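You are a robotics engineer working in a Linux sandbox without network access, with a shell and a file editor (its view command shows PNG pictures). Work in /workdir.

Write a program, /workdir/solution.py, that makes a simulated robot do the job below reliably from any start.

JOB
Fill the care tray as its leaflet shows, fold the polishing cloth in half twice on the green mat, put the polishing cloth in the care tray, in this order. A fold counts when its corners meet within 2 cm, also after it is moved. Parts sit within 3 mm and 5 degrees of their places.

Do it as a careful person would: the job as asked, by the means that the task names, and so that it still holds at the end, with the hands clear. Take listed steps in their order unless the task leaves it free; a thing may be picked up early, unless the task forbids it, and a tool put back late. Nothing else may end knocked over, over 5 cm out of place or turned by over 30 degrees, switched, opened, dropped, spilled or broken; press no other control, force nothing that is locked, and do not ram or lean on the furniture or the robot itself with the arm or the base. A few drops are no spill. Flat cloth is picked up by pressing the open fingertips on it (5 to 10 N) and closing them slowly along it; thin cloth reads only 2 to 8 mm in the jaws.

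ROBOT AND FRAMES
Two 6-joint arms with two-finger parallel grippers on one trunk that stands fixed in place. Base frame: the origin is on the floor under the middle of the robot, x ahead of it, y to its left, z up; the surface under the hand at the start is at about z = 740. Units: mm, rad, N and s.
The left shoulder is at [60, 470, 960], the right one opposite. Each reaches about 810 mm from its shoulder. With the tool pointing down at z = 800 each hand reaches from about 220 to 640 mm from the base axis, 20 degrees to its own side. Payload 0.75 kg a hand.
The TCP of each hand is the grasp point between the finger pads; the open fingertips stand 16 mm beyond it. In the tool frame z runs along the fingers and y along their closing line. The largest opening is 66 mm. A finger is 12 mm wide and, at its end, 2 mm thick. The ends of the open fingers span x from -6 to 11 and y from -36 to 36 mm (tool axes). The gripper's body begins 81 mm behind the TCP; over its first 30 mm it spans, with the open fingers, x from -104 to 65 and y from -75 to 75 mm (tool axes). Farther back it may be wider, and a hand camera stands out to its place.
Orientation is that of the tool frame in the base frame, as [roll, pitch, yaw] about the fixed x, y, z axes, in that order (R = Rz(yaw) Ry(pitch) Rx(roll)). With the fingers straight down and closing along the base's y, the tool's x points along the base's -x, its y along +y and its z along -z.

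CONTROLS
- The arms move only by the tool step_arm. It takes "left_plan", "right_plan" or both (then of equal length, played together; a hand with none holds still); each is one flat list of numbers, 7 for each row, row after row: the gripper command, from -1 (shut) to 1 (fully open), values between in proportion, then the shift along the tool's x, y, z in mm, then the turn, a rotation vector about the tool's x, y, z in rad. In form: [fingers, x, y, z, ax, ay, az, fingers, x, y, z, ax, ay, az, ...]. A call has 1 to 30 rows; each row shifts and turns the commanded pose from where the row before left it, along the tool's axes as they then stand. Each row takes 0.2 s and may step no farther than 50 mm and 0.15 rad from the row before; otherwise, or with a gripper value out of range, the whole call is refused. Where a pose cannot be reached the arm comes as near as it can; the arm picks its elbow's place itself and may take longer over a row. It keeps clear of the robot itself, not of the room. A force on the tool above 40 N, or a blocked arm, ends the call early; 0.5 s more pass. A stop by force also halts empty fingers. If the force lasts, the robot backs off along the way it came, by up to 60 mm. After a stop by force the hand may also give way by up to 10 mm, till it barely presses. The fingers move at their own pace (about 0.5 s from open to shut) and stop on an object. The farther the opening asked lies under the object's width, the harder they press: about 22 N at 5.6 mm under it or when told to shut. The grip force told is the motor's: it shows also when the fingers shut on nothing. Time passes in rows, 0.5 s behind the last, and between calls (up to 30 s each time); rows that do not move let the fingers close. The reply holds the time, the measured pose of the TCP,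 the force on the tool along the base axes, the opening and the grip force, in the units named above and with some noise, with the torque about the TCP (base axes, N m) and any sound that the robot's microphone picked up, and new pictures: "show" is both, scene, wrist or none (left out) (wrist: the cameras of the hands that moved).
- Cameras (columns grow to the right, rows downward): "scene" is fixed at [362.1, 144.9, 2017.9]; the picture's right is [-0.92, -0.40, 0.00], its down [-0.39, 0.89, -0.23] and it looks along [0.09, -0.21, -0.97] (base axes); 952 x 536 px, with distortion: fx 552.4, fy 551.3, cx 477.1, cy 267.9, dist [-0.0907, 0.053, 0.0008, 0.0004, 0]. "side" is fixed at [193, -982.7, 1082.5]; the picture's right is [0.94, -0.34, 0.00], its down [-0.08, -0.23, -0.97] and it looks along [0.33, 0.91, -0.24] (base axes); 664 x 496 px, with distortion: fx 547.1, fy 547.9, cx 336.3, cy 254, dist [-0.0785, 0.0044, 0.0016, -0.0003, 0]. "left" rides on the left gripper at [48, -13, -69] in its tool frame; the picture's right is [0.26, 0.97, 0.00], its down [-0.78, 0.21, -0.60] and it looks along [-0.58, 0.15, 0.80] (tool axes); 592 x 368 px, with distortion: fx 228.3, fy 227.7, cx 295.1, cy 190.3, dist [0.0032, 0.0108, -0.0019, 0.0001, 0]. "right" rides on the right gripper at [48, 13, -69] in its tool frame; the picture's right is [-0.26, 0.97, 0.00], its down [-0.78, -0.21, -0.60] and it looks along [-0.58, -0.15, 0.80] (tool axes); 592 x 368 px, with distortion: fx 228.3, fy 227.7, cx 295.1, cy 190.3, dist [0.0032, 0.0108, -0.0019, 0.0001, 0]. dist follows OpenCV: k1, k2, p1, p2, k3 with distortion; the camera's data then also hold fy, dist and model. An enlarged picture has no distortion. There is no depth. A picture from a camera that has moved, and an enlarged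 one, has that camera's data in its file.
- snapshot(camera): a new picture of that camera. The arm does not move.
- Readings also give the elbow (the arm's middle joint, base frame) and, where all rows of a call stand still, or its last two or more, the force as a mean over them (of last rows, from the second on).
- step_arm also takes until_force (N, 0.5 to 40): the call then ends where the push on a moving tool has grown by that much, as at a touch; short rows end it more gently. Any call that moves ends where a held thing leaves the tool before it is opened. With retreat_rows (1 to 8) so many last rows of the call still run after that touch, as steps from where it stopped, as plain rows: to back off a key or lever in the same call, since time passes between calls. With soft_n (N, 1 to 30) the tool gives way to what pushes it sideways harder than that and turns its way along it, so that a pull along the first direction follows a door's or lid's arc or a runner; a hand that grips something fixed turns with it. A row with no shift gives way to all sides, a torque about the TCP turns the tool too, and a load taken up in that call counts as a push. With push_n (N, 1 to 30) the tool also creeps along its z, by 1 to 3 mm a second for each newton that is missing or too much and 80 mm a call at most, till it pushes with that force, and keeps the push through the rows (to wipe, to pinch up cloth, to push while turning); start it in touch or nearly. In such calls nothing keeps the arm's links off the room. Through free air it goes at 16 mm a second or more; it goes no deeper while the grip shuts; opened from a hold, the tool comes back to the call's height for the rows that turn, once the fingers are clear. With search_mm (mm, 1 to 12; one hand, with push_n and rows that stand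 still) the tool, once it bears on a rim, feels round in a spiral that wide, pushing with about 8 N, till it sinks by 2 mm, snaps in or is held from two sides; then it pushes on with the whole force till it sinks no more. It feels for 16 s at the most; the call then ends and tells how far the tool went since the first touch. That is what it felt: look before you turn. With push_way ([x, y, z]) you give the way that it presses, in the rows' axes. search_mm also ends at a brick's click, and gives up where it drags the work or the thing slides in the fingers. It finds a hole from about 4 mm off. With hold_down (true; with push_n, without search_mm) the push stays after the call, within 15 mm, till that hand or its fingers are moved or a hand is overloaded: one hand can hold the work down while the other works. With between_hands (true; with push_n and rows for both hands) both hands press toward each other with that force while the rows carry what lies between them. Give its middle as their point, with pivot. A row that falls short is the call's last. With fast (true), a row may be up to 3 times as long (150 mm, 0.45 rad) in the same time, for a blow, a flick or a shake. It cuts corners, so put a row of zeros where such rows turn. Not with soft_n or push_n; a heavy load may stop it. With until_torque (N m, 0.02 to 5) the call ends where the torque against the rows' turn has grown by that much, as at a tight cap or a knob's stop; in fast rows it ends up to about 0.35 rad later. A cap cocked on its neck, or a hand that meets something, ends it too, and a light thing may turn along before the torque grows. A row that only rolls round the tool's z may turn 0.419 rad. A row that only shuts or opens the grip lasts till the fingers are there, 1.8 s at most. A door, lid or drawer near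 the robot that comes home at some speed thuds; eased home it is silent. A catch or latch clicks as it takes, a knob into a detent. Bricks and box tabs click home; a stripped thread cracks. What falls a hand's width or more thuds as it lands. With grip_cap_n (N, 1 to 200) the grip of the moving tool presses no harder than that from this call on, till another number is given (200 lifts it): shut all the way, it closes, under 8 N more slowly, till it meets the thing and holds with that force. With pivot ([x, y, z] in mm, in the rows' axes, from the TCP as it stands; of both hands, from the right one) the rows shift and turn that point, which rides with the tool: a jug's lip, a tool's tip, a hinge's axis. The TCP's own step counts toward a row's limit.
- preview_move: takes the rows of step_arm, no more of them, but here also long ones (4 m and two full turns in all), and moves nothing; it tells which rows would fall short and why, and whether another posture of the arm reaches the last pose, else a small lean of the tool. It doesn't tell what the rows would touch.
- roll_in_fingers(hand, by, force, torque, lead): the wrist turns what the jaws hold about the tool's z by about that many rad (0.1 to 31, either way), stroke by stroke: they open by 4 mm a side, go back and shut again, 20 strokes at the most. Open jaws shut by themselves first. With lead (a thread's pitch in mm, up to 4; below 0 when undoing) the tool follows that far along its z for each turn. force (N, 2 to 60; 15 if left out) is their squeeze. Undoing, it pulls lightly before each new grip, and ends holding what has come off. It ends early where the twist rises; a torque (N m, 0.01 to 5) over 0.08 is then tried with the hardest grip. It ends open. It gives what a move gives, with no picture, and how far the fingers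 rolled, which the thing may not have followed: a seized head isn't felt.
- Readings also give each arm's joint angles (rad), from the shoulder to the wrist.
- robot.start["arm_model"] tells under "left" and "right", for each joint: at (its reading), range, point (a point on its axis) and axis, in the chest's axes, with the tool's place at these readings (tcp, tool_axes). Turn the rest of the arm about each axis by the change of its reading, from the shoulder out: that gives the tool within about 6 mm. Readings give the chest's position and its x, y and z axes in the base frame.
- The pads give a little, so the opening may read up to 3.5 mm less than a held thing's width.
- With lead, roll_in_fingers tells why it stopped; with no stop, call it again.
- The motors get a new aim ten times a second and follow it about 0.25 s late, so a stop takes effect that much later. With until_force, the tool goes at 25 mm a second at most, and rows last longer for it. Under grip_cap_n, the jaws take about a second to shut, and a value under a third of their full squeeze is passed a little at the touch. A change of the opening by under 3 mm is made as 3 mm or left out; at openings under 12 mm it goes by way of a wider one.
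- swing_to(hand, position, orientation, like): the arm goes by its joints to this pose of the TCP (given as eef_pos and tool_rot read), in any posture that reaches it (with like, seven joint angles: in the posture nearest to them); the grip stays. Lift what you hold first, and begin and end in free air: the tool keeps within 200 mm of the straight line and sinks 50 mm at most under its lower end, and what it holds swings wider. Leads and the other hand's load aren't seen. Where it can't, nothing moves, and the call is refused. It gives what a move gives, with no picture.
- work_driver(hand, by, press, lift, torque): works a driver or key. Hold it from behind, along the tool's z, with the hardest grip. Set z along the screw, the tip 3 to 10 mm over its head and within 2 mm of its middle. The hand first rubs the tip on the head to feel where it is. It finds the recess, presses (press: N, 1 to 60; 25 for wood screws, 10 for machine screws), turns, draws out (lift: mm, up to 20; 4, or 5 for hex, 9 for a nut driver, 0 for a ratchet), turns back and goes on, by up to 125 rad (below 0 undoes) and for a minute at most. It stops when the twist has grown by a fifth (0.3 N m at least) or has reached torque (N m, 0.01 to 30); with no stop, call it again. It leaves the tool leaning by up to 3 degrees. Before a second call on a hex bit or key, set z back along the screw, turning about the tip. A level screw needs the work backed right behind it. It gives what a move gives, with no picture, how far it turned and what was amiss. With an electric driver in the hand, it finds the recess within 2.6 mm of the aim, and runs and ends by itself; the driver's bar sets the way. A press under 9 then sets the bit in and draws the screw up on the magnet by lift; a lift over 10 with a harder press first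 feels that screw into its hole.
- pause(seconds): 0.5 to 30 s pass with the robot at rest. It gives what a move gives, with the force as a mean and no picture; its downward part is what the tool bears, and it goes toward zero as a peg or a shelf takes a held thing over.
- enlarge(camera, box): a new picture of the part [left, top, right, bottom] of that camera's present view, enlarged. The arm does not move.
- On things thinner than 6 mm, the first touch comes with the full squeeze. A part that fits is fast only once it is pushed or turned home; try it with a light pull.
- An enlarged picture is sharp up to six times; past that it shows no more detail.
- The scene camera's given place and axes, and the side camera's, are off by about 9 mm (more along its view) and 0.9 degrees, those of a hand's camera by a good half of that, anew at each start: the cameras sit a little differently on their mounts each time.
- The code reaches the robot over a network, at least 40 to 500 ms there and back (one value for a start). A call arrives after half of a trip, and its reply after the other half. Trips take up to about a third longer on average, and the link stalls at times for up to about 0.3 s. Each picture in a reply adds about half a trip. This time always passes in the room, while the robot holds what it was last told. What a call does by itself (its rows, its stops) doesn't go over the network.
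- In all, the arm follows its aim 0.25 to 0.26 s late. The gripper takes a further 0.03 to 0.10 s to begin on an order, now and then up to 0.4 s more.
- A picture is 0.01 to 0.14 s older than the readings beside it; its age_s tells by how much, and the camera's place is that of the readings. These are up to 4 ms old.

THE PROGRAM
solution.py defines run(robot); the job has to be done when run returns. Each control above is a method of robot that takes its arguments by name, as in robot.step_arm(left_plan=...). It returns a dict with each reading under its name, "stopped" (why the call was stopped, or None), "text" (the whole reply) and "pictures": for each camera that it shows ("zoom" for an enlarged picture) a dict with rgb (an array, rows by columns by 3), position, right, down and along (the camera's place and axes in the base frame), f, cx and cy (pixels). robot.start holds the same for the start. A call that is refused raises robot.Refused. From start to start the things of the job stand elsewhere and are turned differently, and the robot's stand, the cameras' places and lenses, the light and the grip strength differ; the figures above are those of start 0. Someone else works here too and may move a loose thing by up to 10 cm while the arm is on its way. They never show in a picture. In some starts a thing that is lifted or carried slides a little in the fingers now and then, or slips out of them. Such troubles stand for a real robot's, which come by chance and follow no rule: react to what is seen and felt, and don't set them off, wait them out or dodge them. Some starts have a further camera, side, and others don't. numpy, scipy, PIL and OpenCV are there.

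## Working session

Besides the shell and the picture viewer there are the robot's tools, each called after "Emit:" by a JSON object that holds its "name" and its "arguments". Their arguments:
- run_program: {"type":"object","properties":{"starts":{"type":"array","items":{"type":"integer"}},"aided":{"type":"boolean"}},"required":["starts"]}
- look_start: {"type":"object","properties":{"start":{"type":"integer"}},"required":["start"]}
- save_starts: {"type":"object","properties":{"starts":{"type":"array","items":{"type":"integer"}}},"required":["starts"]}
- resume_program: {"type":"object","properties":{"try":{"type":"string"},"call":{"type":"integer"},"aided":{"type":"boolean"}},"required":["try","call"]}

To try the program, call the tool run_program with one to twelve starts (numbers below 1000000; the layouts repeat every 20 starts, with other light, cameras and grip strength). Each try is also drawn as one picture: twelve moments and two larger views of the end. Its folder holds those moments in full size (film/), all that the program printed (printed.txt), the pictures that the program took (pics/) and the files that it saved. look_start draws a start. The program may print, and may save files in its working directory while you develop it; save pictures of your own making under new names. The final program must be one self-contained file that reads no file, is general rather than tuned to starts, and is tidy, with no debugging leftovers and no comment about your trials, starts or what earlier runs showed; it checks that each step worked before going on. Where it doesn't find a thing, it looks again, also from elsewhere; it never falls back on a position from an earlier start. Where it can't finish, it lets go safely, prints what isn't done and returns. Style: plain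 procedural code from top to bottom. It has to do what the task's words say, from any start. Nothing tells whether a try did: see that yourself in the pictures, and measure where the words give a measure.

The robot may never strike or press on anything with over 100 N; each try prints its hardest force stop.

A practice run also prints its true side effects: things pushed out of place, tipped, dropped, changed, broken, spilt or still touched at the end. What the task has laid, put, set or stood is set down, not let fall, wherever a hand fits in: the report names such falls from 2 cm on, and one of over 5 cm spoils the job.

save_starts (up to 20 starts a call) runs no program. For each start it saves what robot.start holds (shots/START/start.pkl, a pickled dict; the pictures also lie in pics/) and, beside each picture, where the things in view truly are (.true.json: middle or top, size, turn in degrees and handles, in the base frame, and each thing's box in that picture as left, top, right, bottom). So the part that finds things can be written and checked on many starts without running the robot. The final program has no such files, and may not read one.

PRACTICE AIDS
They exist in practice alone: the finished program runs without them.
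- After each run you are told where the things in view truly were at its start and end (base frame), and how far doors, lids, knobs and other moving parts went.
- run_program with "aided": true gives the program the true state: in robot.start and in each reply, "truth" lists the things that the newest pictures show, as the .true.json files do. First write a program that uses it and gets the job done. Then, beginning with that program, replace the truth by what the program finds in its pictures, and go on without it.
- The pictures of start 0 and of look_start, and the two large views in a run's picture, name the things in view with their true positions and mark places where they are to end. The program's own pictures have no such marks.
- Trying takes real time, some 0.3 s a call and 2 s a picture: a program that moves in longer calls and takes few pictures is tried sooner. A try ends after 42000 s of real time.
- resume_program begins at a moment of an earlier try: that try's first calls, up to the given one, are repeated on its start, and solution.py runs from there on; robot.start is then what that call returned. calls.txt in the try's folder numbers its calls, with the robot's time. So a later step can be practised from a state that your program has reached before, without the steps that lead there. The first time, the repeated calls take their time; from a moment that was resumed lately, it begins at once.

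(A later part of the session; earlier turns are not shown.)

```bash
cd /workdir && cat s6_cloth.py
```

```text
# ---------------------------------------------------------------- seeing the cloth

def cloth_points(w, view, middle, half, step):
    """The points of a level grid that the cloth covers in this picture."""
    grid = ground_grid(middle, half, step, bench_z(w) + CLOTH_TOP)
    patch = ndimage.binary_opening(is_cloth(w, view, grid), np.ones((3, 3)))
    return grid[ndimage.binary_fill_holes(largest_patch(ndimage.binary_closing(patch, iterations=round(5 / step))))]


def cloth_outline(w, middle, half):
    """The cloth within this part of the bench: its corners (near left, near right, far right, far left) and points."""
    view = look(w, "scene", ground_grid(middle, half, 20, middle[2]).reshape(-1, 3))
    points = cloth_points(w, view, middle, half, 0.7)
    if len(points) < 3000:
        raise Setback("the cloth was not found")
    yaw = wrap(np.radians(cv2.minAreaRect(points[:, :2].astype(np.float32))[2]), np.pi / 2)
    corners = np.array([points[(points @ heading(yaw + np.radians(angle))).argmax()] for angle in (135, -135, -45, 45)])
    note('   cloth', carry(np.linalg.inv(mat_pose(w)), corners)[:, :2].round().astype(int).tolist(), 'area', round(len(points) * 0.49 / 100))
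    return corners, points


def see_cloth(w):
    """Find the whole cloth, with both hands out of the way."""
    for hand in HANDS:
        park(w, hand)
    points = cloth_points(w, look(w, "scene"), mat_pose(w)[:3, 3], (350, 600), 3)
    if len(points) < 300:
        raise Setback("the cloth was not found")
    return cloth_outline(w, (points.min(0) + points.max(0)) / 2, np.ptp(points, axis=0)[:2] / 2 + 25)


def cloth_shape(w, corners, points):
    """How far the work on the cloth has come, going by its outline."""
    share = len(points) * 0.7 ** 2 / CLOTH_SIZE ** 2
    width = np.linalg.norm(corners[[0, 2]] - corners[[1, 3]], axis=1).mean() / CLOTH_SIZE
    depth = np.linalg.norm(corners[[0, 2]] - corners[[3, 1]], axis=1).mean() / CLOTH_SIZE
    in_tray = carry(np.linalg.inv(tray_pose(w)), points)
    if ((np.abs(in_tray[:, :2]) < np.add(TRAY_HALF, 3)).all(1) & (in_tray[:, 0] > INSERT_END - 10)).mean() > 0.97:
        return "in the tray" if 0.18 < share < 0.275 else "rumpled"
    if share > 0.8:
        return "flat"
    if 0.4 < share < 0.6 and width > 0.88 and depth < 0.62:
        return "folded once"
    if 0.18 < share < 0.34 and max(width, depth) < 0.65:
        return "folded twice"
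    return "rumpled"


def check_unmoved(w, points):
    """Make sure that no cloth shows outside the place where it was seen."""
    grid = ground_grid((points.min(0) + points.max(0)) / 2, np.ptp(points, axis=0)[:2] / 2 + 50, 2, points[0, 2])
    view = look(w, "scene", grid[::10, ::10].reshape(-1, 3))
    yellow = grid[ndimage.binary_opening(is_cloth(w, view, grid), np.ones((3, 3)))]
    outside = (cKDTree(points[::7]).query(yellow)[0] > 7).sum() * 2 ** 2
    note('   outside', outside)
    if outside > 600:
        raise Setback("the cloth has been moved")


def on_outline(points, spot, inward):
    """This spot, moved along `inward` onto the mat at the cloth's outermost edge."""
    near = points[np.abs((points - spot) @ np.cross(UP, inward)) < 10]
    return spot + inward * ((near - spot) @ inward).min() + UP * (MAT_TOP - CLOTH_TOP)


def leftward_of(w, corners):
    """The way across the twice folded cloth from its open side: as it was folded, unless it has been turned since."""
    seen = unit(corners[[0, 3]].mean(0) - corners[[1, 2]].mean(0))
    return w.leftward if seen @ w.leftward > 0.995 else seen


def open_corner(w, corners, points, inward):
    """A frame on the mat at the cloth's far right corner, with x pointing away along its right edge and y inward."""
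    far, near = np.cross(inward, UP), points[np.linalg.norm(points - corners[2], axis=1) < 45]
    place = far * (near @ far).max() + inward * (near @ inward).min() + UP * (bench_z(w) + MAT_TOP)
    return frame(place, np.c_[far, inward, UP])


def read_layers(w, view, corner):
    """Seen from outside, each layer's hem is a step from dark to bright, and the top layer's is the innermost.

    Returns the top layer's corner, and how far inward the next hem lies, both from the outermost corner."""
    local = ground_grid((-18, 20), (32, 36), 0.25, 5)
    xs, ys, grid = local[:, 0, 0], local[0, :, 1], carry(corner, local)
    cloth = largest_patch(ndimage.binary_opening(is_cloth(w, view, grid), iterations=4))
    shade = np.nan_to_num(colours_at(view, grid)[..., :2].mean(-1))
    sharp, soft = (ndimage.gaussian_filter(shade, (4, width), order=(0, 1)) for width in (1.6, 8))
    labels, _ = ndimage.label((sharp - soft > 0.01) & ndimage.binary_dilation(cloth, iterations=5))
    lengths = np.array([0] + [np.ptp(xs[rows]) for rows, _ in ndimage.find_objects(labels)])
    hems = lengths[labels] > 12
    innermost = np.where(hems, ys, -99).max(1)
    end = np.argmax(np.r_[(np.diff(innermost) < -2) & (xs[1:] > -30), True]) - 4
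    if innermost[end] == -99 or cloth[-1].any() or cloth[:, 0].any():
        raise Setback("the cloth's corner is not where it was")
    outermost = np.array([xs[cloth.any(1)].max(), ys[cloth[xs > -25].any(0)].min()])
    second = ys[hems[end - 20] & (ys < innermost[end - 20] - 3.5)].max(initial=outermost[1])
    return (xs[end], innermost[end] - 2.7) - outermost, max(0, second - 1.5 - outermost[1])


# ---------------------------------------------------------------- gripping the cloth

def can_follow(w, hand, poses, gap):
    """Whether the arm can pass through these poses with the hand's body clear of everything."""
    points = hand_points(gap)
    body = points[points[:, 2] < -20]
    steps = [(start, difference(end, start)) for start, end in zip(poses, poses[1:])]
    way = [nudged(start, step * share) for start, step in steps
           for share in np.linspace(0, 1, 2 + int(np.linalg.norm(step[:3]) / 15))]
    return (within_reach(w, hand, poses[0]) and all(reach_to_spare(w, hand, pose, True) > 12 for pose in way)
            and all(room_around(w, carry(pose, body)) > 7 for pose in way[::2]))


def pressing(w, hand, force):
    """The options for pressing down, and a little toward the shoulder, or the soft arm would skid outward."""
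    pose = true_pose(w, hand)
    way = unit(-UP - 0.45 * heading(bearing(pose[:3, 3] - w.arms[hand].shoulder))) @ pose[:3, :3]
    return dict(push_n=force, push_way=[float(value) for value in way])


def hover(w, hand, pose, opening):
    w.arms[hand].gap, above = opening, shifted(pose, UP * 18)
    if np.linalg.norm(difference(above, true_pose(w, hand))[:3]) > 8:
        travel(w, hand, above)


def land(w, hand, pose, drift=0.0):
    """Bring the hovering fingertips down on this pose till they touch, and again if they are off it.

    `drift` is how far forward the soft arm tends to land."""
    aim = shifted(pose, -drift * mat_pose(w)[:3, 0])
    for attempt in range(4):
        if attempt:
            glide(w, {hand: [shifted(true_pose(w, hand), UP * 35), shifted(aim, UP * 18)]}, 8)
        glide(w, {hand: [shifted(aim, UP * 7)]}, 4)
        glide(w, {hand: [shifted(aim, -UP * 5)]}, 3, until_force=4)
        miss = (true_pose(w, hand) - pose)[:3, 3] * [1, 1, 0]
        note('   land', hand, (miss @ pose[:3, :2]).round(1))
        if (np.abs(miss @ pose[:3, :2]) < (3.5, 2.2)).all():
            return
        aim = shifted(aim, -0.4 * miss)


def shut_on_cloth(w, hand, thinnest, thickest, force):
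    """Ease the push, so that the fingers can slide, and shut them fully. Returns whether they hold the cloth."""
    arm = w.arms[hand]
    note('   closed', w.reading[hand + "_finger_gap"], round(w.reading[hand + '_finger_force']))
    waiting = w.reading[hand + "_finger_gap"] * (w.reading[hand + "_finger_force"] < 5)
    set_gap(w, {hand: [waiting] * 3 + [0, 0]}, **pressing(w, hand, force))
    if w.reading[hand + "_finger_force"] < 15 or w.reading[hand + "_finger_gap"] > thickest:
        note('   weak', w.reading[hand + "_finger_gap"], w.reading[hand + "_finger_force"])
        set_gap(w, {hand: [w.reading[hand + "_finger_gap"] + 4.5, 0, 0]})
    note('   shut', w.reading[hand + "_finger_gap"], round(w.reading[hand + '_finger_force']))
    if not thinnest < w.reading[hand + "_finger_gap"] < thickest:
        set_gap(w, {hand: [30, 30]})
        return False
    arm.load, arm.trail = w.reading[hand + "_finger_gap"], [true_pose(w, hand)]
    return True


def pinch(w, hand, pose):
    """Press the open fingertips on flat cloth and close them slowly along it."""
    for opening in PINCH_OPENINGS:
        hover(w, hand, pose, opening)
        land(w, hand, pose, 1.2)
        gaps = [*closing(opening, 10.5), 0, 0]
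        play(w, {hand: [true_pose(w, hand)] * len(gaps)}, {hand: gaps}, **pressing(w, hand, 9.0))
        if shut_on_cloth(w, hand, 1.2, 5.5, 1.0):
            return
    raise Setback(f"the {hand} hand did not get the cloth")


def fingertips(w, hand, inward):
    """The outer and the inner fingertip."""
    tips = carry(true_pose(w, hand), [(0, side * w.reading[hand + "_finger_gap"] / 2, 0) for side in (1, -1)])
    return tips[np.argsort(tips @ inward)]


def rocked(pin, inward, axes, gap, climb):
    """The pose with the inner fingertip at `pin`, and by `climb` higher than the outer one."""
    tilt = turn(np.cross(inward, UP) * np.arcsin(climb / gap))
    return frame(pin - tilt @ inward * gap / 2, tilt @ axes)


def closing(first, last):
    """Openings from the first to the last, in steps that the gripper does not leave out."""
    return np.linspace(first, last, 1 + int((first - last) / 3.3))


def rock(w, hand, inward, floor, steps, force, ahead=0.0):
    """While pressing, close toward the inner fingertip, set `ahead` by so much, with the outer one at height `floor`.

    A step gives the opening and how much higher the inner tip is. Returns the height at which the outer tip ends."""
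    outer, inner = fingertips(w, hand, inward)
    level = turn(np.cross(UP, inward) * np.arcsin(unit(inner - outer)[2])) @ true_pose(w, hand)[:3, :3]
    pin = np.r_[inner[:2], floor] + inward * ahead
    track = [rocked(pin + UP * climb, inward, level, gap, climb) for gap, climb in steps]
    play(w, {hand: track}, {hand: [gap for gap, _ in steps]}, **pressing(w, hand, force))
    return fingertips(w, hand, inward)[0, 2]


def sweep(w, hand, inward, floor, thick, depth, lack):
    """Set the pin down by `lack` farther in, and close toward it. Toward the end it comes off the cloth.

    Each step makes up for the tilt that friction has left out. If the pin slides, it is set lower."""
    gaps = closing(depth + 2 * lack, 14.6)
    climbs = thick + np.interp(gaps, (14.6, 18, 25), (2.5, 0.7, -0.2))
    rock(w, hand, inward, floor, [(gaps[0], TIP_CLEAR)] + [(gaps[0], climbs[0])] * 3, 9.0, lack)
    for step in range(1, len(gaps)):
        pin = fingertips(w, hand, inward)[1]
        rock(w, hand, inward, floor, [(gaps[k], climbs[k]) for k in (step - 1, step, step)], 9.0)
        note('   step', round(gaps[step]), ((fingertips(w, hand, inward) - pin) @ inward).round(1), np.diff(fingertips(w, hand, inward)[:, 2]).round(1), round(climbs[step], 1), (fingertips(w, hand, inward)[0, 2] - floor).round(1), w.reading[hand + '_force'])
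        if (pin - fingertips(w, hand, inward)[1]) @ inward > 1:
            climbs -= 0.3


def scoop_pose(edge, inward, axes, layers, opening):
    """The pose in which a scoop at this point of the lowest layer's edge begins, with the inner fingertip down."""
    pin = edge + inward * (SCOOP_DEPTHS[layers] + 3.5) + UP * LAYER * layers
    return rocked(pin, inward, axes, opening, LAYER * layers - 2.5)


def scoop(w, hand, points, edge, inward, axes, layers, opening):
    """Take all layers at their edge, and lift it a little.

    The inner fingertip feels how thick they are. The outer one slides along the mat up to them, or if it sticks, is
    set down nearer. Then the inner one pins them, so that they rise into a ridge, and comes off before they shut."""
    thick, depth = LAYER * layers, SCOOP_DEPTHS[layers]
    _x = _where = lambda tag: note('  ', tag, ((fingertips(w, hand, inward) - edge) @ inward).round(1), (fingertips(w, hand, inward)[:, 2] - bench_z(w) - MAT_TOP).round(1), w.reading[hand + '_force'][2]) or _close(w, hand)
    for gap in (opening, opening - 8):
        hover(w, hand, scoop_pose(edge, inward, axes, layers, gap), gap)
        check_unmoved(w, points)
        land(w, hand, scoop_pose(edge, inward, axes, layers, gap))
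        set_gap(w, {hand: [gap] * 5}, **pressing(w, hand, 3.5))
        _where('felt')
        top = fingertips(w, hand, inward)[1, 2]
        floor = rock(w, hand, inward, top - thick, [(step, TIP_CLEAR) for step in [*closing(gap, depth), depth]], 3.5)
        _where(f'jog {top - floor:.1f}')
        if (edge - fingertips(w, hand, inward)[0]) @ inward < 4.3:
            break
    thick = (thick + np.clip(top - floor, 0.5 * thick, 1.6 * thick)) / 2
    lack = np.clip(depth - (fingertips(w, hand, inward)[1] - edge) @ inward, -5, 4)
    sweep(w, hand, inward, floor, thick, depth, lack if layers == 4 and abs(lack) > 1.5 else 0)
    _where('swept')
    thinnest, push = {2: (1.2, 2.5), 4: (3.25, 1.0)}[layers]
    if not shut_on_cloth(w, hand, thinnest, 8.6, push):
        raise Setback(f"the {hand} hand did not get the cloth")
    _close(w, hand)
    glide(w, {hand: [shifted(true_pose(w, hand), UP * 15 + inward * 4)]}, 8)
    note('   lifted', w.reading[hand + '_finger_gap'], round(w.reading[hand + '_finger_force']))
    if w.reading[hand + "_finger_gap"] < thinnest:
        raise Setback(f"a layer of the cloth slid out of the {hand} hand")


def leaning_to_reach(w, hand, base, spot, yaw, gap):
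    """The least leaning pose in which the hand reaches this spot of the frame `base`."""
    for lean in np.radians(np.arange(0, 43, 6)):
        pose = base @ frame(spot, hand_axes(yaw, lean))
        if can_follow(w, hand, [pose, shifted(pose, UP * 30)], gap):
            return pose
    raise Setback("the cloth's corner is out of reach")


def drag(w, hand, pose, shift):
    """Set the shut fingertips down in this pose, and slide the cloth that lies uppermost under them."""
    w.arms[hand].gap = 0.0
    travel(w, hand, shifted(pose, UP * 22))
    glide(w, {hand: [shifted(pose, UP * 14)]}, 4)
    glide(w, {hand: [pose]}, 3, until_force=3)
    first = true_pose(w, hand)  # DEV
    goal, stroke = true_pose(w, hand)[:3, 3] + shift, shift + 4 * unit(shift) + 2 * mat_pose(w)[:3, 0]
    for _ in range(3):
        glide(w, {hand: [shifted(true_pose(w, hand), stroke)]}, 3, **pressing(w, hand, 2.0))
        note('   drawn', shift[:2].round(), (true_pose(w, hand) - first)[:3, 3].round(1), 'z', round(first[2, 3] - bench_z(w) - MAT_TOP, 1))
        stroke = (goal - true_pose(w, hand)[:3, 3]) * [1, 1, 0]
        if stroke @ unit(shift) < 2.5:
            break
    glide(w, {hand: [shifted(true_pose(w, hand), UP * 30)]}, 8)


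def release(w, paths, opening):
    """Open the fingers only a little, so that the layers stay, and take them away through these poses."""
    set_gap(w, {hand: np.linspace(opening / 2.7, opening, 4) for hand in paths})
    glide(w, paths, 12)


def put_cloth_back(w):
    """Each hand that still holds the cloth goes back the way that it came, and lets go."""
    holders = [hand for hand in HANDS if w.arms[hand].load and not w.arms[hand].holds]
    if holders:
        trails = {hand: w.arms[hand].trail for hand in holders}
        count = min(len(trail) for trail in trails.values())
        ways = {hand: trail[::-1][:count - 1] + [shifted(trail[0], UP * 5)] for hand, trail in trails.items()}
        try:
            glide(w, ways, 12)
        finally:
            release(w, {hand: [true_pose(w, hand) @ frame(UP * -40)] for hand in holders}, 26)


# ---------------------------------------------------------------- folding

def first_way(w, hand, grip, offset):
    """The price of the least leaning poses by which a hand takes its end of the middle line to the front, and these."""
    side, half = SIDE[hand], CLOTH_SIZE / 2 - PINCH_INSET + 4.5
    for price, first, last in sorted((abs(first - 20) + abs(last - 20) + abs(first - last), first, last)
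                                     for first in range(16, 45, 4) for last in range(4, 29, 4)):
        poses = [grip @ frame(0, turn([0, -np.radians(first), 0]))]
        for x, z, tilt, slack in FIRST_FOLD:
            lean = np.radians(np.interp(x, (-60, 10), (last, first)))
            axes = turn([0, -np.radians(tilt), 0]) @ hand_axes(-side * np.pi / 2, lean)
            poses.append(mat_pose(w) @ frame(offset + (x, side * (half - slack), z), axes))
        poses.insert(-1, poses[-2] @ frame(UP * -35))
        if can_follow(w, hand, poses, 30):
            return price, poses
    return np.inf, None


def plan_first_fold(w, corners):
    """Each hand's poses for the first fold, placed so that the later steps are within reach too."""
    ahead, leftward = mat_pose(w)[:3, :2].T
    middles = {hand: corners[ENDS[hand]].mean(0) + PINCH_AHEAD * ahead for hand in HANDS}
    across = unit(middles["left"] - middles["right"])
    grips = {hand: frame(middles[hand] - side * PINCH_INSET * across, hand_axes(bearing(-side * across)))
             for hand, side in SIDE.items()}
    best = (np.inf, None)
    for shift in (10, 20, 0, -10, -20):
        offset = np.array([max(-10, NEAREST_CREASE - w.state[0] - FIRST_FOLD[-2][0]), shift, 0])
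        middle = carry(mat_pose(w), offset + (FIRST_FOLD[-2][0] + 56, 0, MAT_TOP))
        later = second_way(w, middle + leftward * CLOTH_SIZE / 2, -leftward, CLOTH_SIZE)[0]
        later += 2 * np.degrees(stowing_way(w, middle - leftward * CLOTH_SIZE / 2, leftward, 0, SCOOP_OPENING)[0])
        if later < best[0]:
            ways = {hand: first_way(w, hand, grips[hand], offset) for hand in HANDS}
            price = later + sum(price for price, _ in ways.values()) + abs(shift - 14) / 2
            note('   plan', offset, round(later, 1), [price for price, _ in ways.values()])
            best = min(best, (price, {hand: poses for hand, (_, poses) in ways.items()}), key=lambda plan: plan[0])
    if best[1] is None:
        raise Stuck("the cloth is out of reach")
    return best[1]


def pinched_far(w, corners):
    """The hands that have pinched the cloth well beyond the middle between their two corners."""
    far = unit(corners[[3, 2]].mean(0) - corners[[0, 1]].mean(0))
    drawn_in, _ = cloth_outline(w, corners.mean(0), (175, 175))
    note('   skews', np.round([(drawn_in[ENDS[hand]].mean(0) - true_pose(w, hand)[:3, 3]) @ far for hand in HANDS], 1), 'lengths', ((drawn_in[[3, 2]] - drawn_in[[0, 1]]) @ far).round())
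    return [hand for hand in HANDS if (true_pose(w, hand)[:3, 3] - drawn_in[ENDS[hand]].mean(0)) @ far > 8.5]


def fold_first(w, corners, points):
    """Pinch both ends of the middle line, lift till the halves hang together, and lay them down toward the robot."""
    ways = plan_first_fold(w, corners)
    for hand in HANDS:
        hover(w, hand, ways[hand][0], PINCH_OPENINGS[0])
    check_unmoved(w, points)
    for hand in HANDS:
        pinch(w, hand, ways[hand][0])
    w.pinched_far = pinched_far(w, corners)
    glide(w, {hand: [shifted(true_pose(w, hand), UP * 90), ways[hand][1]] for hand in HANDS}, 15)
    note('   hang', np.linalg.norm((true_pose(w, 'left') - true_pose(w, 'right'))[:3, 3]).round(1), [w.reading[h + k] for h in HANDS for k in ('_finger_gap', '_finger_force')])
    _hang(w)
    glide(w, {hand: ways[hand][1:6] for hand in HANDS}, 12)
    glide(w, {hand: ways[hand][6:7] for hand in HANDS})
    release(w, {hand: [true_pose(w, hand) @ frame(UP * -35), ways[hand][-1]] for hand in HANDS}, 22)


def jutting_corner(points, end, far, inward):
    """How far behind this far corner of the strip the other half's corner juts out of the outline, or 0."""
    back, out = ((end - points) @ np.c_[far, inward]).T
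    lags = np.arange(5, 56)
    widths = np.array([out[np.abs(back - lag) < 1].max(initial=-CLOTH_SIZE) for lag in lags])
    steps = widths[7:] - widths[:-7]
    return lags[7 + steps.argmax()] if steps.max() > 1.6 else 0


def even_fold(w):
    """Where the two halves end apart, slide the upper one into line with the lower one; back, if they draw apart."""
    corners, points = see_cloth(w)
    for hand in HANDS:
        upper_short, last_lag = hand in w.pinched_far, np.inf
        for _ in range(2):
            near, end = corners[ENDS[hand]]
            far = unit(end - near)
            inward = SIDE[hand] * np.cross(far, UP)
            lag = jutting_corner(points, end, far, inward)
            note('EVEN', hand, 'lag', lag, 'short', upper_short)
            if lag < 14:
                break
            upper_short, last_lag = upper_short != (lag > last_lag + 3), lag
            gain, depth = (0.9, 80) if upper_short else (-1.3, 62)
            spot = near + depth * far + 28 * inward + UP * (MAT_TOP - CLOTH_TOP)
            pose = leaning_to_reach(w, hand, frame(spot), 0, bearing(spot - w.arms[hand].shoulder), 0)
            drag(w, hand, pose, gain * min(lag, 33) * (far + 0.23 * inward))
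            corners, points = see_cloth(w)
            _judge(w, 'FOLD1')


def folding_poses(goal, inward, lean, tilt):
    """Poses that carry the gripped edge over to the point `goal` of the other one. The last two unroll the hem.

    The hem lands farther from a tilted hand; from a leaning one less far, and more to the front."""
    steps = [(239, 40, 0.15), (199, 78, 0.35), (149, 105, 0.55), (96, 72, 0.8), (46, 18, 1), (25, 38, 1), (10, 53, 1)]
    yaw = bearing(inward) + np.pi / 2
    goal = goal + (inward * (lean - tilt) - heading(yaw) * lean) / 4
    return [frame(goal - back * inward + UP * z, hand_axes(yaw, *np.radians([lean, -tilt * share])))
            for back, z, share in steps]


def second_way(w, edge, inward, length):
    """The best way to fold this edge of the strip over: price, hand, lean, tilt, and how far to pull it back first."""
    choices = [("left", tilt, pull) for tilt in range(0, 37, 6) for pull in (0, 30, 60, 90)]
    choices += [("right", tilt, 0) for tilt in (-12, 0, 12)]
    ways = [(1.5 * lean + abs(tilt + 12) + pull / 10, hand, lean, tilt, pull)
            for lean in range(0, 31, 6) for hand, tilt, pull in choices]
    for price, hand, lean, tilt, pull in sorted(ways):
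        axes, goal = hand_axes(bearing(inward) + np.pi / 2, np.radians(lean)), edge + (length - pull) * inward
        first = scoop_pose(edge, inward, axes, 2, SCOOP_OPENING)
        last = rocked(edge + inward * 40, inward, axes, 14.6, 4.5)
        swept = carry(frame(edge - inward * pull + UP * 10, first[:3, :3]), [(x, 0, 0) for x in range(-80, 81, 20)])
        if pull and not (within_reach(w, "right", frame(goal, hand_axes(0.0))) and room_around(w, swept) > 10):
            continue
        if can_follow(w, hand, [first, last] + folding_poses(goal, inward, lean, tilt), 50):
            return price, hand, lean, tilt, pull
    return np.inf, None, 0, 0, 0


def fold_second(w, corners, points):
    """Scoop up the middle of the left edge, both layers, and carry it over to the right one."""
    inward = unit(corners[2] - corners[3])
    edge = on_outline(points, corners[[0, 3]].mean(0), inward)
    goal = on_outline(points, corners[[1, 2]].mean(0), -inward)
    _, hand, lean, tilt, pull = second_way(w, edge, inward, (goal - edge) @ inward)
    if hand is None:
        raise Stuck("the folded cloth is out of reach")
    note('fold 2:', hand, 'lean', lean, 'tilt', tilt, 'pull', pull, 'length', round((goal - edge) @ inward))
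    scoop(w, hand, points, edge, inward, hand_axes(bearing(inward) + np.pi / 2, np.radians(lean)), 2, SCOOP_OPENING)
    thin = w.reading[hand + "_finger_gap"] < 3.6
    if thin and not w.scooped_again:
        w.scooped_again = True
        raise Setback(f"the {hand} hand may hold only the upper layer")
    aside = (true_pose(w, hand)[:3, 3] - edge) @ np.cross(UP, inward)
    if pull:
        raised = shifted(true_pose(w, hand), UP * 22)
        glide(w, {hand: [raised, shifted(raised, -inward * pull)]}, 10)
        corners, points = cloth_outline(w, goal - inward * (pull + 40), (100, 90))
        inward = unit((corners[[1, 2]].mean(0) + aside * np.cross(UP, inward) - true_pose(w, hand)[:3, 3]) * [1, 1, 0])
        before = goal  # DEV
        goal = on_outline(points, corners[[1, 2]].mean(0), -inward)
        note('   pulled', (goal - before).round(), 'yaw', np.degrees(bearing(inward)).round(1), 'taut', ((goal - true_pose(w, hand)[:3, 3]) @ inward).round(1)); _judge(w, 'FOLD1')
    w.lower_edge, w.lower_corner, w.leftward, w.overhang = goal, corners[2], -inward, None
    poses = folding_poses(goal + aside * np.cross(UP, inward) - 10 * thin * inward, inward, lean, tilt)
    glide(w, {hand: poses[:-2]}, 12)
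    note('   laid', (true_pose(w, hand) - poses[-3])[:3, 3].round(), w.reading[hand + '_finger_gap'])
    set_gap(w, {hand: np.linspace(12, 32, 4)})
    glide(w, {hand: poses[-2:]}, 12)


def square_cloth(w):
    """Look at the four corners from close by. If they lie apart, slide the upper two toward the lower two."""
    corners, points = see_cloth(w)
    unmoved = np.linalg.norm(w.lower_edge + 75 * w.leftward - corners.mean(0)) < 25
    if w.overhang is None:
        outermost = on_outline(points, w.lower_edge, w.leftward) if unmoved else w.lower_edge
        w.overhang = np.clip((w.lower_edge - outermost) @ w.leftward, -3, 30)
    overhang = max(0, w.overhang, unmoved * ((w.lower_corner - corners[2]) @ w.leftward + 1))
    for enough in (13, 16, 18, 20, np.inf):
        corner = open_corner(w, corners, points, leftward_of(w, corners))
        if enough > 13: _judge(w, f'FOLD2 sq{enough}')  # DEV
        w.arms["right"].gap = OPEN
        travel(w, "right", leaning_to_reach(w, "right", corner, (-22, 15, 50), np.pi / 2, OPEN))
        view = look(w, "right", carry(corner, [(x, y, z) for x in (-60, 14) for y in (-16, 56) for z in (0, 12)]))
        _keep_corner(w, view, corner, enough)
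        top, second = read_layers(w, view, corner)
        short, beyond = top[1] - overhang, overhang - second
        apart = np.hypot(top[0], max(short, beyond + 4))
        shift = np.array([max(0, -8 - top[0]), min(1 + (beyond - short) / 2, np.inf if beyond > 12 else 0), 0])
        note('   layers', top, round(second, 1), 'overhang', round(overhang, 1), 'shift', shift[:2].round(), 'apart', round(apart, 1))
        if apart < enough or np.linalg.norm(shift) < 3.5:
            break
        pose = leaning_to_reach(w, "right", corner, (top[0] - 28, top[1] + 25, 0), 0, 0)
        drag(w, "right", pose, corner[:3, :3] @ shift)
        overhang = max(0, overhang - max(0, shift[1])) + max(0, -0.7 * shift[1] - second)
        w.overhang -= max(0.15 * shift[1], shift[1])
        corners, points = see_cloth(w)
    if apart > 20:
        print("The cloth's corners could not be brought within 2 cm of each other.")


def stowing_way(w, edge, inward, aside, opening):
    """The least lean with which the right hand can take the folded cloth to the bay, and its poses."""
    yaw = bearing(inward) - np.pi / 2
    lifts = [(45, 45, 12), (65, 100, 15), (60, 160, 15)]
    steps = [(63, 160, 15), (66, 112, 17), (36, 82, 20), (-1, 62, 22), (-33, 48, 22)]
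    for lean in np.radians([0, 6, 12, 18, 24, 30, 38]):
        poses = [scoop_pose(edge, inward, hand_axes(yaw, lean), 4, opening)]
        poses += [frame(edge + along * inward + UP * z, hand_axes(yaw, lean, np.radians(tilt)))
                  for along, z, tilt in lifts]
        poses += [tray_pose(w) @ frame((BAY_MIDDLE + aside, y, TRAY_FLOOR + z), hand_axes(0, lean, np.radians(tilt)))
                  for y, z, tilt in steps]
        if can_follow(w, "right", poses[:4], opening) and can_follow(w, "right", poses[3:], 32):
            return lean, poses
    return np.inf, None


def stow_cloth(w, corners, points):
    """Scoop up all four layers at their open side, let them hang over the bay and lay them down in it."""
    hand, inward = "right", leftward_of(w, corners)
    edge = on_outline(points, corners[[1, 2]].mean(0) + np.cross(inward, UP), inward) + w.overhang * inward
    opening, aside = min(OPEN, SCOOP_OPENING + max(0, w.overhang - 3)), (edge - corners.mean(0)) @ np.cross(inward, UP)
    see_tray(w)
    lean, poses = stowing_way(w, edge, inward, aside, opening)
    if poses is None:
        raise Stuck("the folded cloth is out of reach")
    note('carry: lean', np.degrees(lean).round(), 'overhang', round(w.overhang, 1))
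    planned = tray_pose(w)
    scoop(w, hand, points, edge, inward, hand_axes(bearing(inward) - np.pi / 2, lean), 4, opening)
    glide(w, {hand: poses[1:4]}, 15)
    track_tray(w)
    note('   tray', difference(tray_pose(w), planned)[[0, 1, 5]] * [1, 1, 57])
    poses = [tray_pose(w) @ np.linalg.inv(planned) @ pose for pose in poses]
    glide(w, {hand: poses[4:5]}, 15)
    note('   over', w.reading[hand + '_finger_gap'])
    glide(w, {hand: poses[5:]}, 10)
    release(w, {hand: [true_pose(w, hand) @ frame(UP * -60)]}, 32)


def change_cloth(w, work, before, after):
    """Do this work on the cloth, if it has the shape for it, and see what has come of it."""
    corners, points = see_cloth(w)
    if cloth_shape(w, corners, points) == before:
        try:
            work(w, corners, points)
        finally:
            put_cloth_back(w)
        corners, points = see_cloth(w)
    shape = cloth_shape(w, corners, points)
    _judge(w, {'folded once': 'FOLD1', 'folded twice': 'FOLD2', 'in the tray': 'BAY'}[after])
    if shape == before:
        raise Setback(f"the cloth is still {before}")
    if shape != after:
        raise Stuck(f"the cloth is {shape} instead of {after}")
```

```bash
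cd /workdir && cat s4_parts_eye.py && sed -n 1,60p s3_survey.py
```

```text
# ---------------------------------------------------------------- seeing the parts
# A part's pose has its origin in the middle of its foot and z along its height.

def shape_of(name):
    return STAND if name == "stand" else PARTS[name]


def distance_to(name, pose, points):
    """Roughly how far these points lie outside that thing; below zero inside it."""
    shape, local = shape_of(name), (points - pose[:3, 3]) @ pose[:3, :3]
    height = local[..., 2]
    if "box" in shape:
        aside = (np.abs(local[..., :2]) - shape["box"]).max(-1)
    else:
        levels = np.array([piece[1:] for piece in shape["stack"]], float)
        aside = np.hypot(local[..., 0], local[..., 1]) - np.interp(height, levels[:, :2].ravel(), levels[:, 2:].ravel())
    return np.maximum(aside, np.maximum(-height, height - shape["height"]))


def pieces_of(name):
    """The thing as convex pieces: the colour and the corners of each."""
    shape = shape_of(name)
    if "box" in shape:
        (x, y), z = shape["box"], shape["height"]
        corners = [(i * x, j * y, k * z) for i in (-1, 1) for j in (-1, 1) for k in (0, 1)]
        return [(shape["colour"], np.array(corners, float))]
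    return [(colour, np.vstack([ring(UP * low, lower, 16)[:, 0], ring(UP * high, upper, 16)[:, 0]]))
            for colour, low, high, lower, upper in shape["stack"]]


def corners_of(name, pose):
    return carry(pose, np.vstack([corners for _, corners in pieces_of(name)]))


def own_outline(name, eye):
    """The edges and the limbs of a thing in its own frame, for a camera at `eye` in that frame."""
    shape, lines = shape_of(name), []
    if "box" in shape:
        corners = pieces_of(name)[0][1]
        for a, b in [(a, b) for a in range(8) for b in range(a) if a ^ b in (1, 2, 4)]:
            middle = (corners[a] + corners[b]) / 2
            lines.append(straight(corners[a], corners[b], unit(corners.mean(0) - middle),
                                  int(np.linalg.norm(corners[a] - corners[b]) / 3) + 2))
        return np.vstack(lines)
    below, was_facing = None, eye[2] < 0
    for colour, low, high, lower, upper in shape["stack"] + [(None, shape["height"], None, 0, 0)]:
        rim = ring(UP * low, max(lower, below[1]) if below else lower, 16 + int(shape["width"]))
        if colour:
            limb = (lower + (upper - lower) / (high - low) * (eye[2] - low)) / np.hypot(eye[0], eye[1])
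            facing = -rim[:, 2] @ heading(bearing(eye)) > limb
            for sign in (-1, 1) if abs(limb) < 0.98 else ():
                outward = heading(bearing(eye) + sign * np.arccos(limb))
                foot, top = UP * low + lower * outward, UP * high + upper * outward
                lines.append(straight(foot, top, -outward, int((high - low) / 3)))
        else:
            facing = np.full(len(rim), eye[2] > low)
        lines.append(rim[(facing != was_facing) | facing & bool(colour and below and below[0] != colour)])
        below, was_facing = (colour, upper), facing
    return np.vstack(lines)


def visible_outline(w, view, name, pose):
    """Those rows of the thing's own outline that neither it, the tray nor another known thing covers."""
    eye = view.pose[:3, 3]
    outline = own_outline(name, carry(np.linalg.inv(pose), eye))
    points = carry(pose, outline[:, 0])
    rays = points[:, None] + unit(eye - points)[:, None] * np.r_[1:12, 12:130:3][:, None]
    in_tray = carry(np.linalg.inv(tray_pose(w)), points)
    over_insert = (np.abs(in_tray[:, :2]) < TRAY_HALF).all(1) & (in_tray[:, 0] < INSERT_END)
    sunk = over_insert & (in_tray[:, 2] < INSERT_TOP - 1.5)
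    free = (distance_to(name, pose, rays).min(1) > -0.25) & ~sunk
    for other, place in w.parts.items():
        if other != name:
            free &= distance_to(other, place, rays).min(1) > 1
    return outline[free]


def pixels_per_mm(view, points):
    return view.focal[0] / np.maximum(20, (points - view.pose[:3, 3]) @ view.pose[:3, 2])


def fit_part(w, view, name, guess, spread, reach):
    """Fit a part's edges in a picture. `spread` holds, as columns, the twists by which it may be off.

    Bright or rounded things look a little larger or smaller than they are, so their swell is fitted too.
    Returns the pose and the share of its visible edges that were found where that pose has them."""
    pose, amounts = guess, np.zeros(spread.shape[1] + 1)

    def placed(outline):
        return carry_outline(pose, outline - 0.25 * amounts[-1] * outline[:, 2:] * [[1], [0], [0]])

    for width in reaches(reach * pixels_per_mm(view, guess[:3, 3])):
        outline = visible_outline(w, view, name, pose)
        if len(outline) < 10:
            return pose, 0.0
        pixels, normals, found, visible = find_edges(view, view.tint, placed(outline), width, 0.07)
        outline, pixels, normals = (rows[found & visible] for rows in (outline, pixels, normals))
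        for scale in (width, width / 2, width / 3):
            points, _, inward = np.moveaxis(placed(outline), 1, 0)
            slopes, misses = edge_slopes(view, points, normals), ((pixels - project(view, points)) * normals).sum(1)
            slopes = np.c_[twist_slopes(slopes, points, pose[:3, 3]) @ spread, -0.25 * (slopes * inward).sum(1)]
            amounts = amounts + robust_step(slopes, misses, max(scale, 1), np.eye(len(amounts)), amounts)[0]
            pose = nudged(guess, spread @ amounts[:-1])
    return pose, (np.abs(misses) < 0.6 + 0.4 * pixels_per_mm(view, points)).sum() / max(25, visible.sum())


def on_the_level(shift, swing=0.4):
    """The spread of a thing that may have shifted and turned on a level top."""
    return np.diag([shift, shift, 0.3, 0.002, 0.002, swing])


def learn_cast(w, view):
    """Take the mat's margin as that camera's measure of colour."""
    margin = carry(mat_pose(w), oblong(UP * MAT_TOP, np.subtract(MAT_HALF, 8), 60)[:, 0])
    tints = sample(np.where(view.hidden[..., None], np.float32(np.nan), view.tint), project(view, margin))
    w.casts[view.name] = np.nanmedian(tints, axis=0)


def likeness(w, view, colour):
    """How much each pixel looks like that colour, from 0 to 1."""
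    if colour not in view.likeness:
        middle, width = COLOURS[colour]
        away = (((view.tint - w.casts[view.name] - middle) / width) ** 2).sum(-1)
        view.likeness[colour] = (np.exp(-away ** 2 / 40) * ~view.hidden).astype(np.float32)
    return view.likeness[colour]


def point_under(view, pixels, height):
    """The points at that height which an enlarged picture shows at these pixels."""
    rays = (pixels - view.centre) / view.focal @ view.pose[:3, :2].T + view.pose[:3, 2]
    return view.pose[:3, 3] + rays * (height - view.pose[2, 3]) / rays[..., 2:]


def favour_changes(w, view):
    """In this enlarged picture, let colours count most where it differs from the first look at the bench."""
    place_view(w, w.first_look)
    pixels = np.moveaxis(np.indices(view.hidden.shape)[::-1], 0, -1)
    earlier = project(w.first_look, point_under(view, pixels, bench_z(w)))
    low, high = (sample(extreme(w.first_look.log, np.ones((3, 3))), earlier) for extreme in (cv2.erode, cv2.dilate))
    now = view.log - np.nanmedian(view.log - (low + high) / 2, axis=(0, 1))
    change = np.nan_to_num(np.linalg.norm(now - np.clip(now, low, high), axis=2))
    size = int(5 * pixels_per_mm(view, mat_pose(w)[:3, 3])) | 1
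    change = ndimage.grey_opening(ndimage.grey_closing(np.clip((change - 0.12) / 0.15, 0, 1), size), size)
    for colour in COLOURS:
        view.likeness[colour] = (likeness(w, view, colour) * (0.35 + 0.4 * change) + 0.25 * change).astype(np.float32)
    view.change = change  # DEV


def paint(view, name, pose):
    """Weights for each of the thing's colours, high on it and negative just around it, and their top left pixel."""
    pieces, level = pieces_of(name), carry(np.linalg.inv(pose), view.pose[:3, 3])[2]
    pieces.sort(key=lambda piece: -abs(piece[1][:, 2].mean() - level))
    hulls = [project(view, carry(pose, corners)) for _, corners in pieces]
    margin = int(4 * pixels_per_mm(view, pose[:3, 3])) + 1
    corner = np.vstack(hulls).min(0).astype(int) - margin
    labels = np.zeros((np.vstack(hulls).max(0).astype(int) + margin + 1 - corner)[::-1], np.uint8)
    colours = sorted({colour for colour, _ in pieces})
    for (colour, _), hull in zip(pieces, hulls):
        cv2.fillConvexPoly(labels, cv2.convexHull((hull - corner).round().astype(np.int32)), 1 + colours.index(colour))
    outside, weights, total = ndimage.distance_transform_edt(labels == 0) > margin / 4, {}, 1e-9
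    for index, colour in enumerate(colours, 1):
        inside = labels == index
        if colour in COLOURS and inside.any():
            around, size = outside & (ndimage.distance_transform_edt(~inside) < margin), np.sqrt(inside.sum())
            weights[colour] = inside / size - around * size / max(around.sum(), 2.5 * size * margin)
            total += size
    return {colour: (weight / total).astype(np.float32) for colour, weight in weights.items()}, corner


def match_colours(w, view, name, pose, reach):
    """Slide the thing's colours over the picture, up to `reach` mm from this pose: the best score and pose."""
    weights, corner = paint(view, name, pose)
    reach, scores = int(reach * pixels_per_mm(view, pose[:3, 3])), 0
    for colour, weight in weights.items():
        window = cv2.warpAffine(likeness(w, view, colour), np.c_[np.eye(2), reach - corner],
                                tuple(int(size + 2 * reach) for size in weight.shape[::-1]))
        scores = scores + cv2.matchTemplate(window, weight, cv2.TM_CCORR)
    shift = np.array(np.unravel_index(scores.argmax(), scores.shape)[::-1]) - reach
    middle = carry(pose, UP * 0.6 * shape_of(name)["height"])
    return scores.max(), shifted(pose, point_under(view, project(view, middle) + shift, middle[2]) - middle)


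def ground_under(w, point):
    """The point of the bench, mat, tray or pen stand that lies under this one."""
    on_mat, in_tray = (carry(np.linalg.inv(pose), point)[:2] for pose in (mat_pose(w), tray_pose(w)))
    height = CLOTH_TOP if (np.abs(on_mat) < MAT_HALF).all() else 0
    if (np.abs(in_tray) < TRAY_HALF).all():
        height = INSERT_TOP if in_tray[0] < INSERT_END else TRAY_FLOOR
    if "stand" in w.parts and (np.abs(carry(np.linalg.inv(w.parts["stand"]), point)[:2]) < STAND["box"]).all():
        height = STAND["height"]
    return np.array([point[0], point[1], bench_z(w) + height])


def standing(name, spot):
    return [frame(spot, turn(UP * yaw)) for yaw in ANY_TURN[:12 if "box" in shape_of(name) else 1]]


def lying(name, spot):
    shape = PARTS[name]
    rests = zip((0, np.pi / 2), shape["box"]) if "box" in shape else [(0, shape["width"] / 2)]
    from_middle = frame(UP * -shape["height"] / 2)
    return [frame(spot + UP * rise, turn(UP * yaw) @ turn([0, -np.pi / 2, 0]) @ turn(UP * roll)) @ from_middle
            for roll, rise in rests for yaw in ANY_TURN]


def middle_of(name, pose):
    return carry(pose, UP * shape_of(name)["height"] / 2)


def in_view(view, name, pose):
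    return (np.abs(project(view, middle_of(name, pose)) / view.size - 0.5) < 0.8).all()


def is_possible(w, name, pose):
    """Whether the thing could be there: neither in the tray's wall nor in another thing."""
    middle = middle_of(name, pose)
    local = carry(np.linalg.inv(tray_pose(w)), middle)
    in_wall = -TRAY_WALL - 4 < (np.abs(local[:2]) - TRAY_HALF).max() < 4 and local[2] < TRAY_TOP + 4
    in_other = any(distance_to(other, place, middle) <= 2 for other, place in w.parts.items() if other != name)
    return not in_wall and not in_other


def grounded(w, name, pose):
    """This pose, raised or lowered onto what lies under it."""
    return shifted(pose, UP * (ground_under(w, middle_of(name, pose))[2] - corners_of(name, pose)[:, 2].min()))


def likelihood(w, name, pose):
    """How much a sighting there counts: less far from the work, and less each time a hand has missed it there."""
    x, y, _ = carry(np.linalg.inv(mat_pose(w)), middle_of(name, pose))
    return is_possible(w, name, pose) * 0.62 ** (times_missed(w, name, pose) + (x > 260 or not -430 < y < 520))


def times_missed(w, name, pose):
    return sum(missed == name and np.linalg.norm(place - middle_of(name, pose)) < 15 for missed, place in w.misses)


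def varied(name, poses):
    """The first of these poses that differ from each other, with only some at any one place."""
    chosen, weights = [], [20 * ("box" in shape_of(name)), 0, 30, 1]
    for pose in poses:
        near = [other for other in chosen if np.linalg.norm(middle_of(name, other) - middle_of(name, pose)) < 30]
        if len(near) < 16 and all(np.abs((pose - other)[:3] * weights).max() > 4 for other in near):
            chosen.append(pose)
        if len(chosen) == 40:
            break
    return chosen


def search(w, view, name, guesses, reach):
    """A score of at most 1 and the likeliest pose of the thing within `reach` mm of one of these guesses.

    A pen's colour may not stand out from its stand, so there its edges suffice."""
    rough = [(*match_colours(w, view, name, guess, reach), guess) for guess in guesses if in_view(view, name, guess)]
    rough = [grounded(w, name, pose) if np.linalg.norm((pose - guess)[:3, 3]) > 12 else pose
             for _, pose, guess in sorted(rough, key=lambda found: -found[0])]
    starts = [(0.0, match_colours(w, view, name, pose, 10)[1])
              for pose in varied(name, (pose for pose in rough if is_possible(w, name, pose)))]
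    if "pen" in name and "stand" in w.parts:
        in_stand = [w.parts["stand"] @ frame((0, y, 4)) for y in (-40, 40)]
        starts += [(0.4, pose) for pose in in_stand if in_view(view, name, pose) and is_possible(w, name, pose)]
    best = (0.0, None)
    for least, pose in starts:
        fits = [fit_part(w, view, name, pose, on_the_level(3), 3)]
        if fits[0][1] < 0.6:
            fits.append(fit_part(w, view, name, pose, on_the_level(4), 6))
        fit, edges = max(fits, key=lambda found: found[1])
        colours = max(least, match_colours(w, view, name, fit, 0)[0])
        best = max(best, (np.cbrt(colours * edges ** 2) * likelihood(w, name, fit), fit), key=lambda found: found[0])
    return best


# ---------------------------------------------------------------- finding the bench

def begin(robot):
    """Everything that the program knows: the arms, the cameras, and the unknowns with their spread."""
    start = robot.start
    w = SimpleNamespace(
        robot=robot, reading=start, arms={hand: make_arm(start, hand) for hand in HANDS},
        lenses={name: make_view(start["pictures"][name], name) for name in ("scene",) + HANDS},
        casts={},                   # each camera's colour of the mat
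        first_look=None,            # the scene before anything was moved
        state=np.zeros(UNKNOWNS),
        parts={},                   # the pose of each thing that is not in a hand
        seated=[],                  # the parts that sit in their holes
        misses=[],                  # where a hand has gone for a part in vain
        pinched_far=[],             # the hands that have pinched the flat cloth beyond its middle
        scooped_again=False,
        lower_edge=np.zeros(3),     # a point of the edge onto which the second fold was laid,
        lower_corner=np.zeros(3),   # the far end of that edge,
        leftward=np.zeros(3),       # the way across the cloth from there,
        overhang=0.0)               # and how far the upper layers jut out over that edge
    joint_spread = np.radians([1.2, 1.0, 1.0, 2.0, 2.0, 2.0, 0.4, 0.4, 0.4])
    arm_spread = np.r_[joint_spread, [1.5] * 6, np.radians([0.5] * 3), SLACK_SPREAD]
    w.spread = np.diag(np.r_[40, 40, 2, 0.1, 40, 40, 0.1, [8] * 3, np.radians([0.8] * 3), arm_spread, arm_spread] ** 2)
    w.state[2] = BENCH_Z
    for hand in HANDS:
        w.arms[hand].lens = np.linalg.inv(read_pose(w, hand)) @ w.lenses[hand].told
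    return w


def ground_grid(middle, half, step, height):
    """Points of a level grid: rows run along x, columns along y."""
    xs, ys = (np.arange(-half[k], half[k] + step / 2, step) + middle[k] for k in (0, 1))
    return np.stack(np.broadcast_arrays(xs[:, None], ys[None], float(height)), -1)


def colours_at(view, points):
    """Log colours at these points; NaN where they are hidden or out of the picture."""
    return sample(np.where(view.hidden[..., None], np.float32(np.nan), view.log), project(view, points))


def against_mat(w, view, points):
    """The log red, green and blue at these points, balanced so that the mat would be grey."""
    return np.moveaxis(colours_at(view, points) - w.casts[view.name][[1, 0, 2]] * [1, 0, 1], -1, 0)


def is_cloth(w, view, points):
    red, green, blue = against_mat(w, view, points)
    return (green - blue > 0.38) & (np.abs(red - green - 0.31) < 0.2)


def largest_patch(mask):
    labels, count = ndimage.label(mask)
    return labels == 1 + np.bincount(labels.ravel())[1:].argmax() if count else mask


def find_mat(w, view):
    grid = ground_grid((500, 0), (400, 700), 4, bench_z(w))
    colours = colours_at(view, grid)
    red, green, blue = np.moveaxis(ndimage.uniform_filter(np.nan_to_num(colours), (3, 3, 1)), -1, 0)
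    patch = 2 * green - red - blue > 0.17
```

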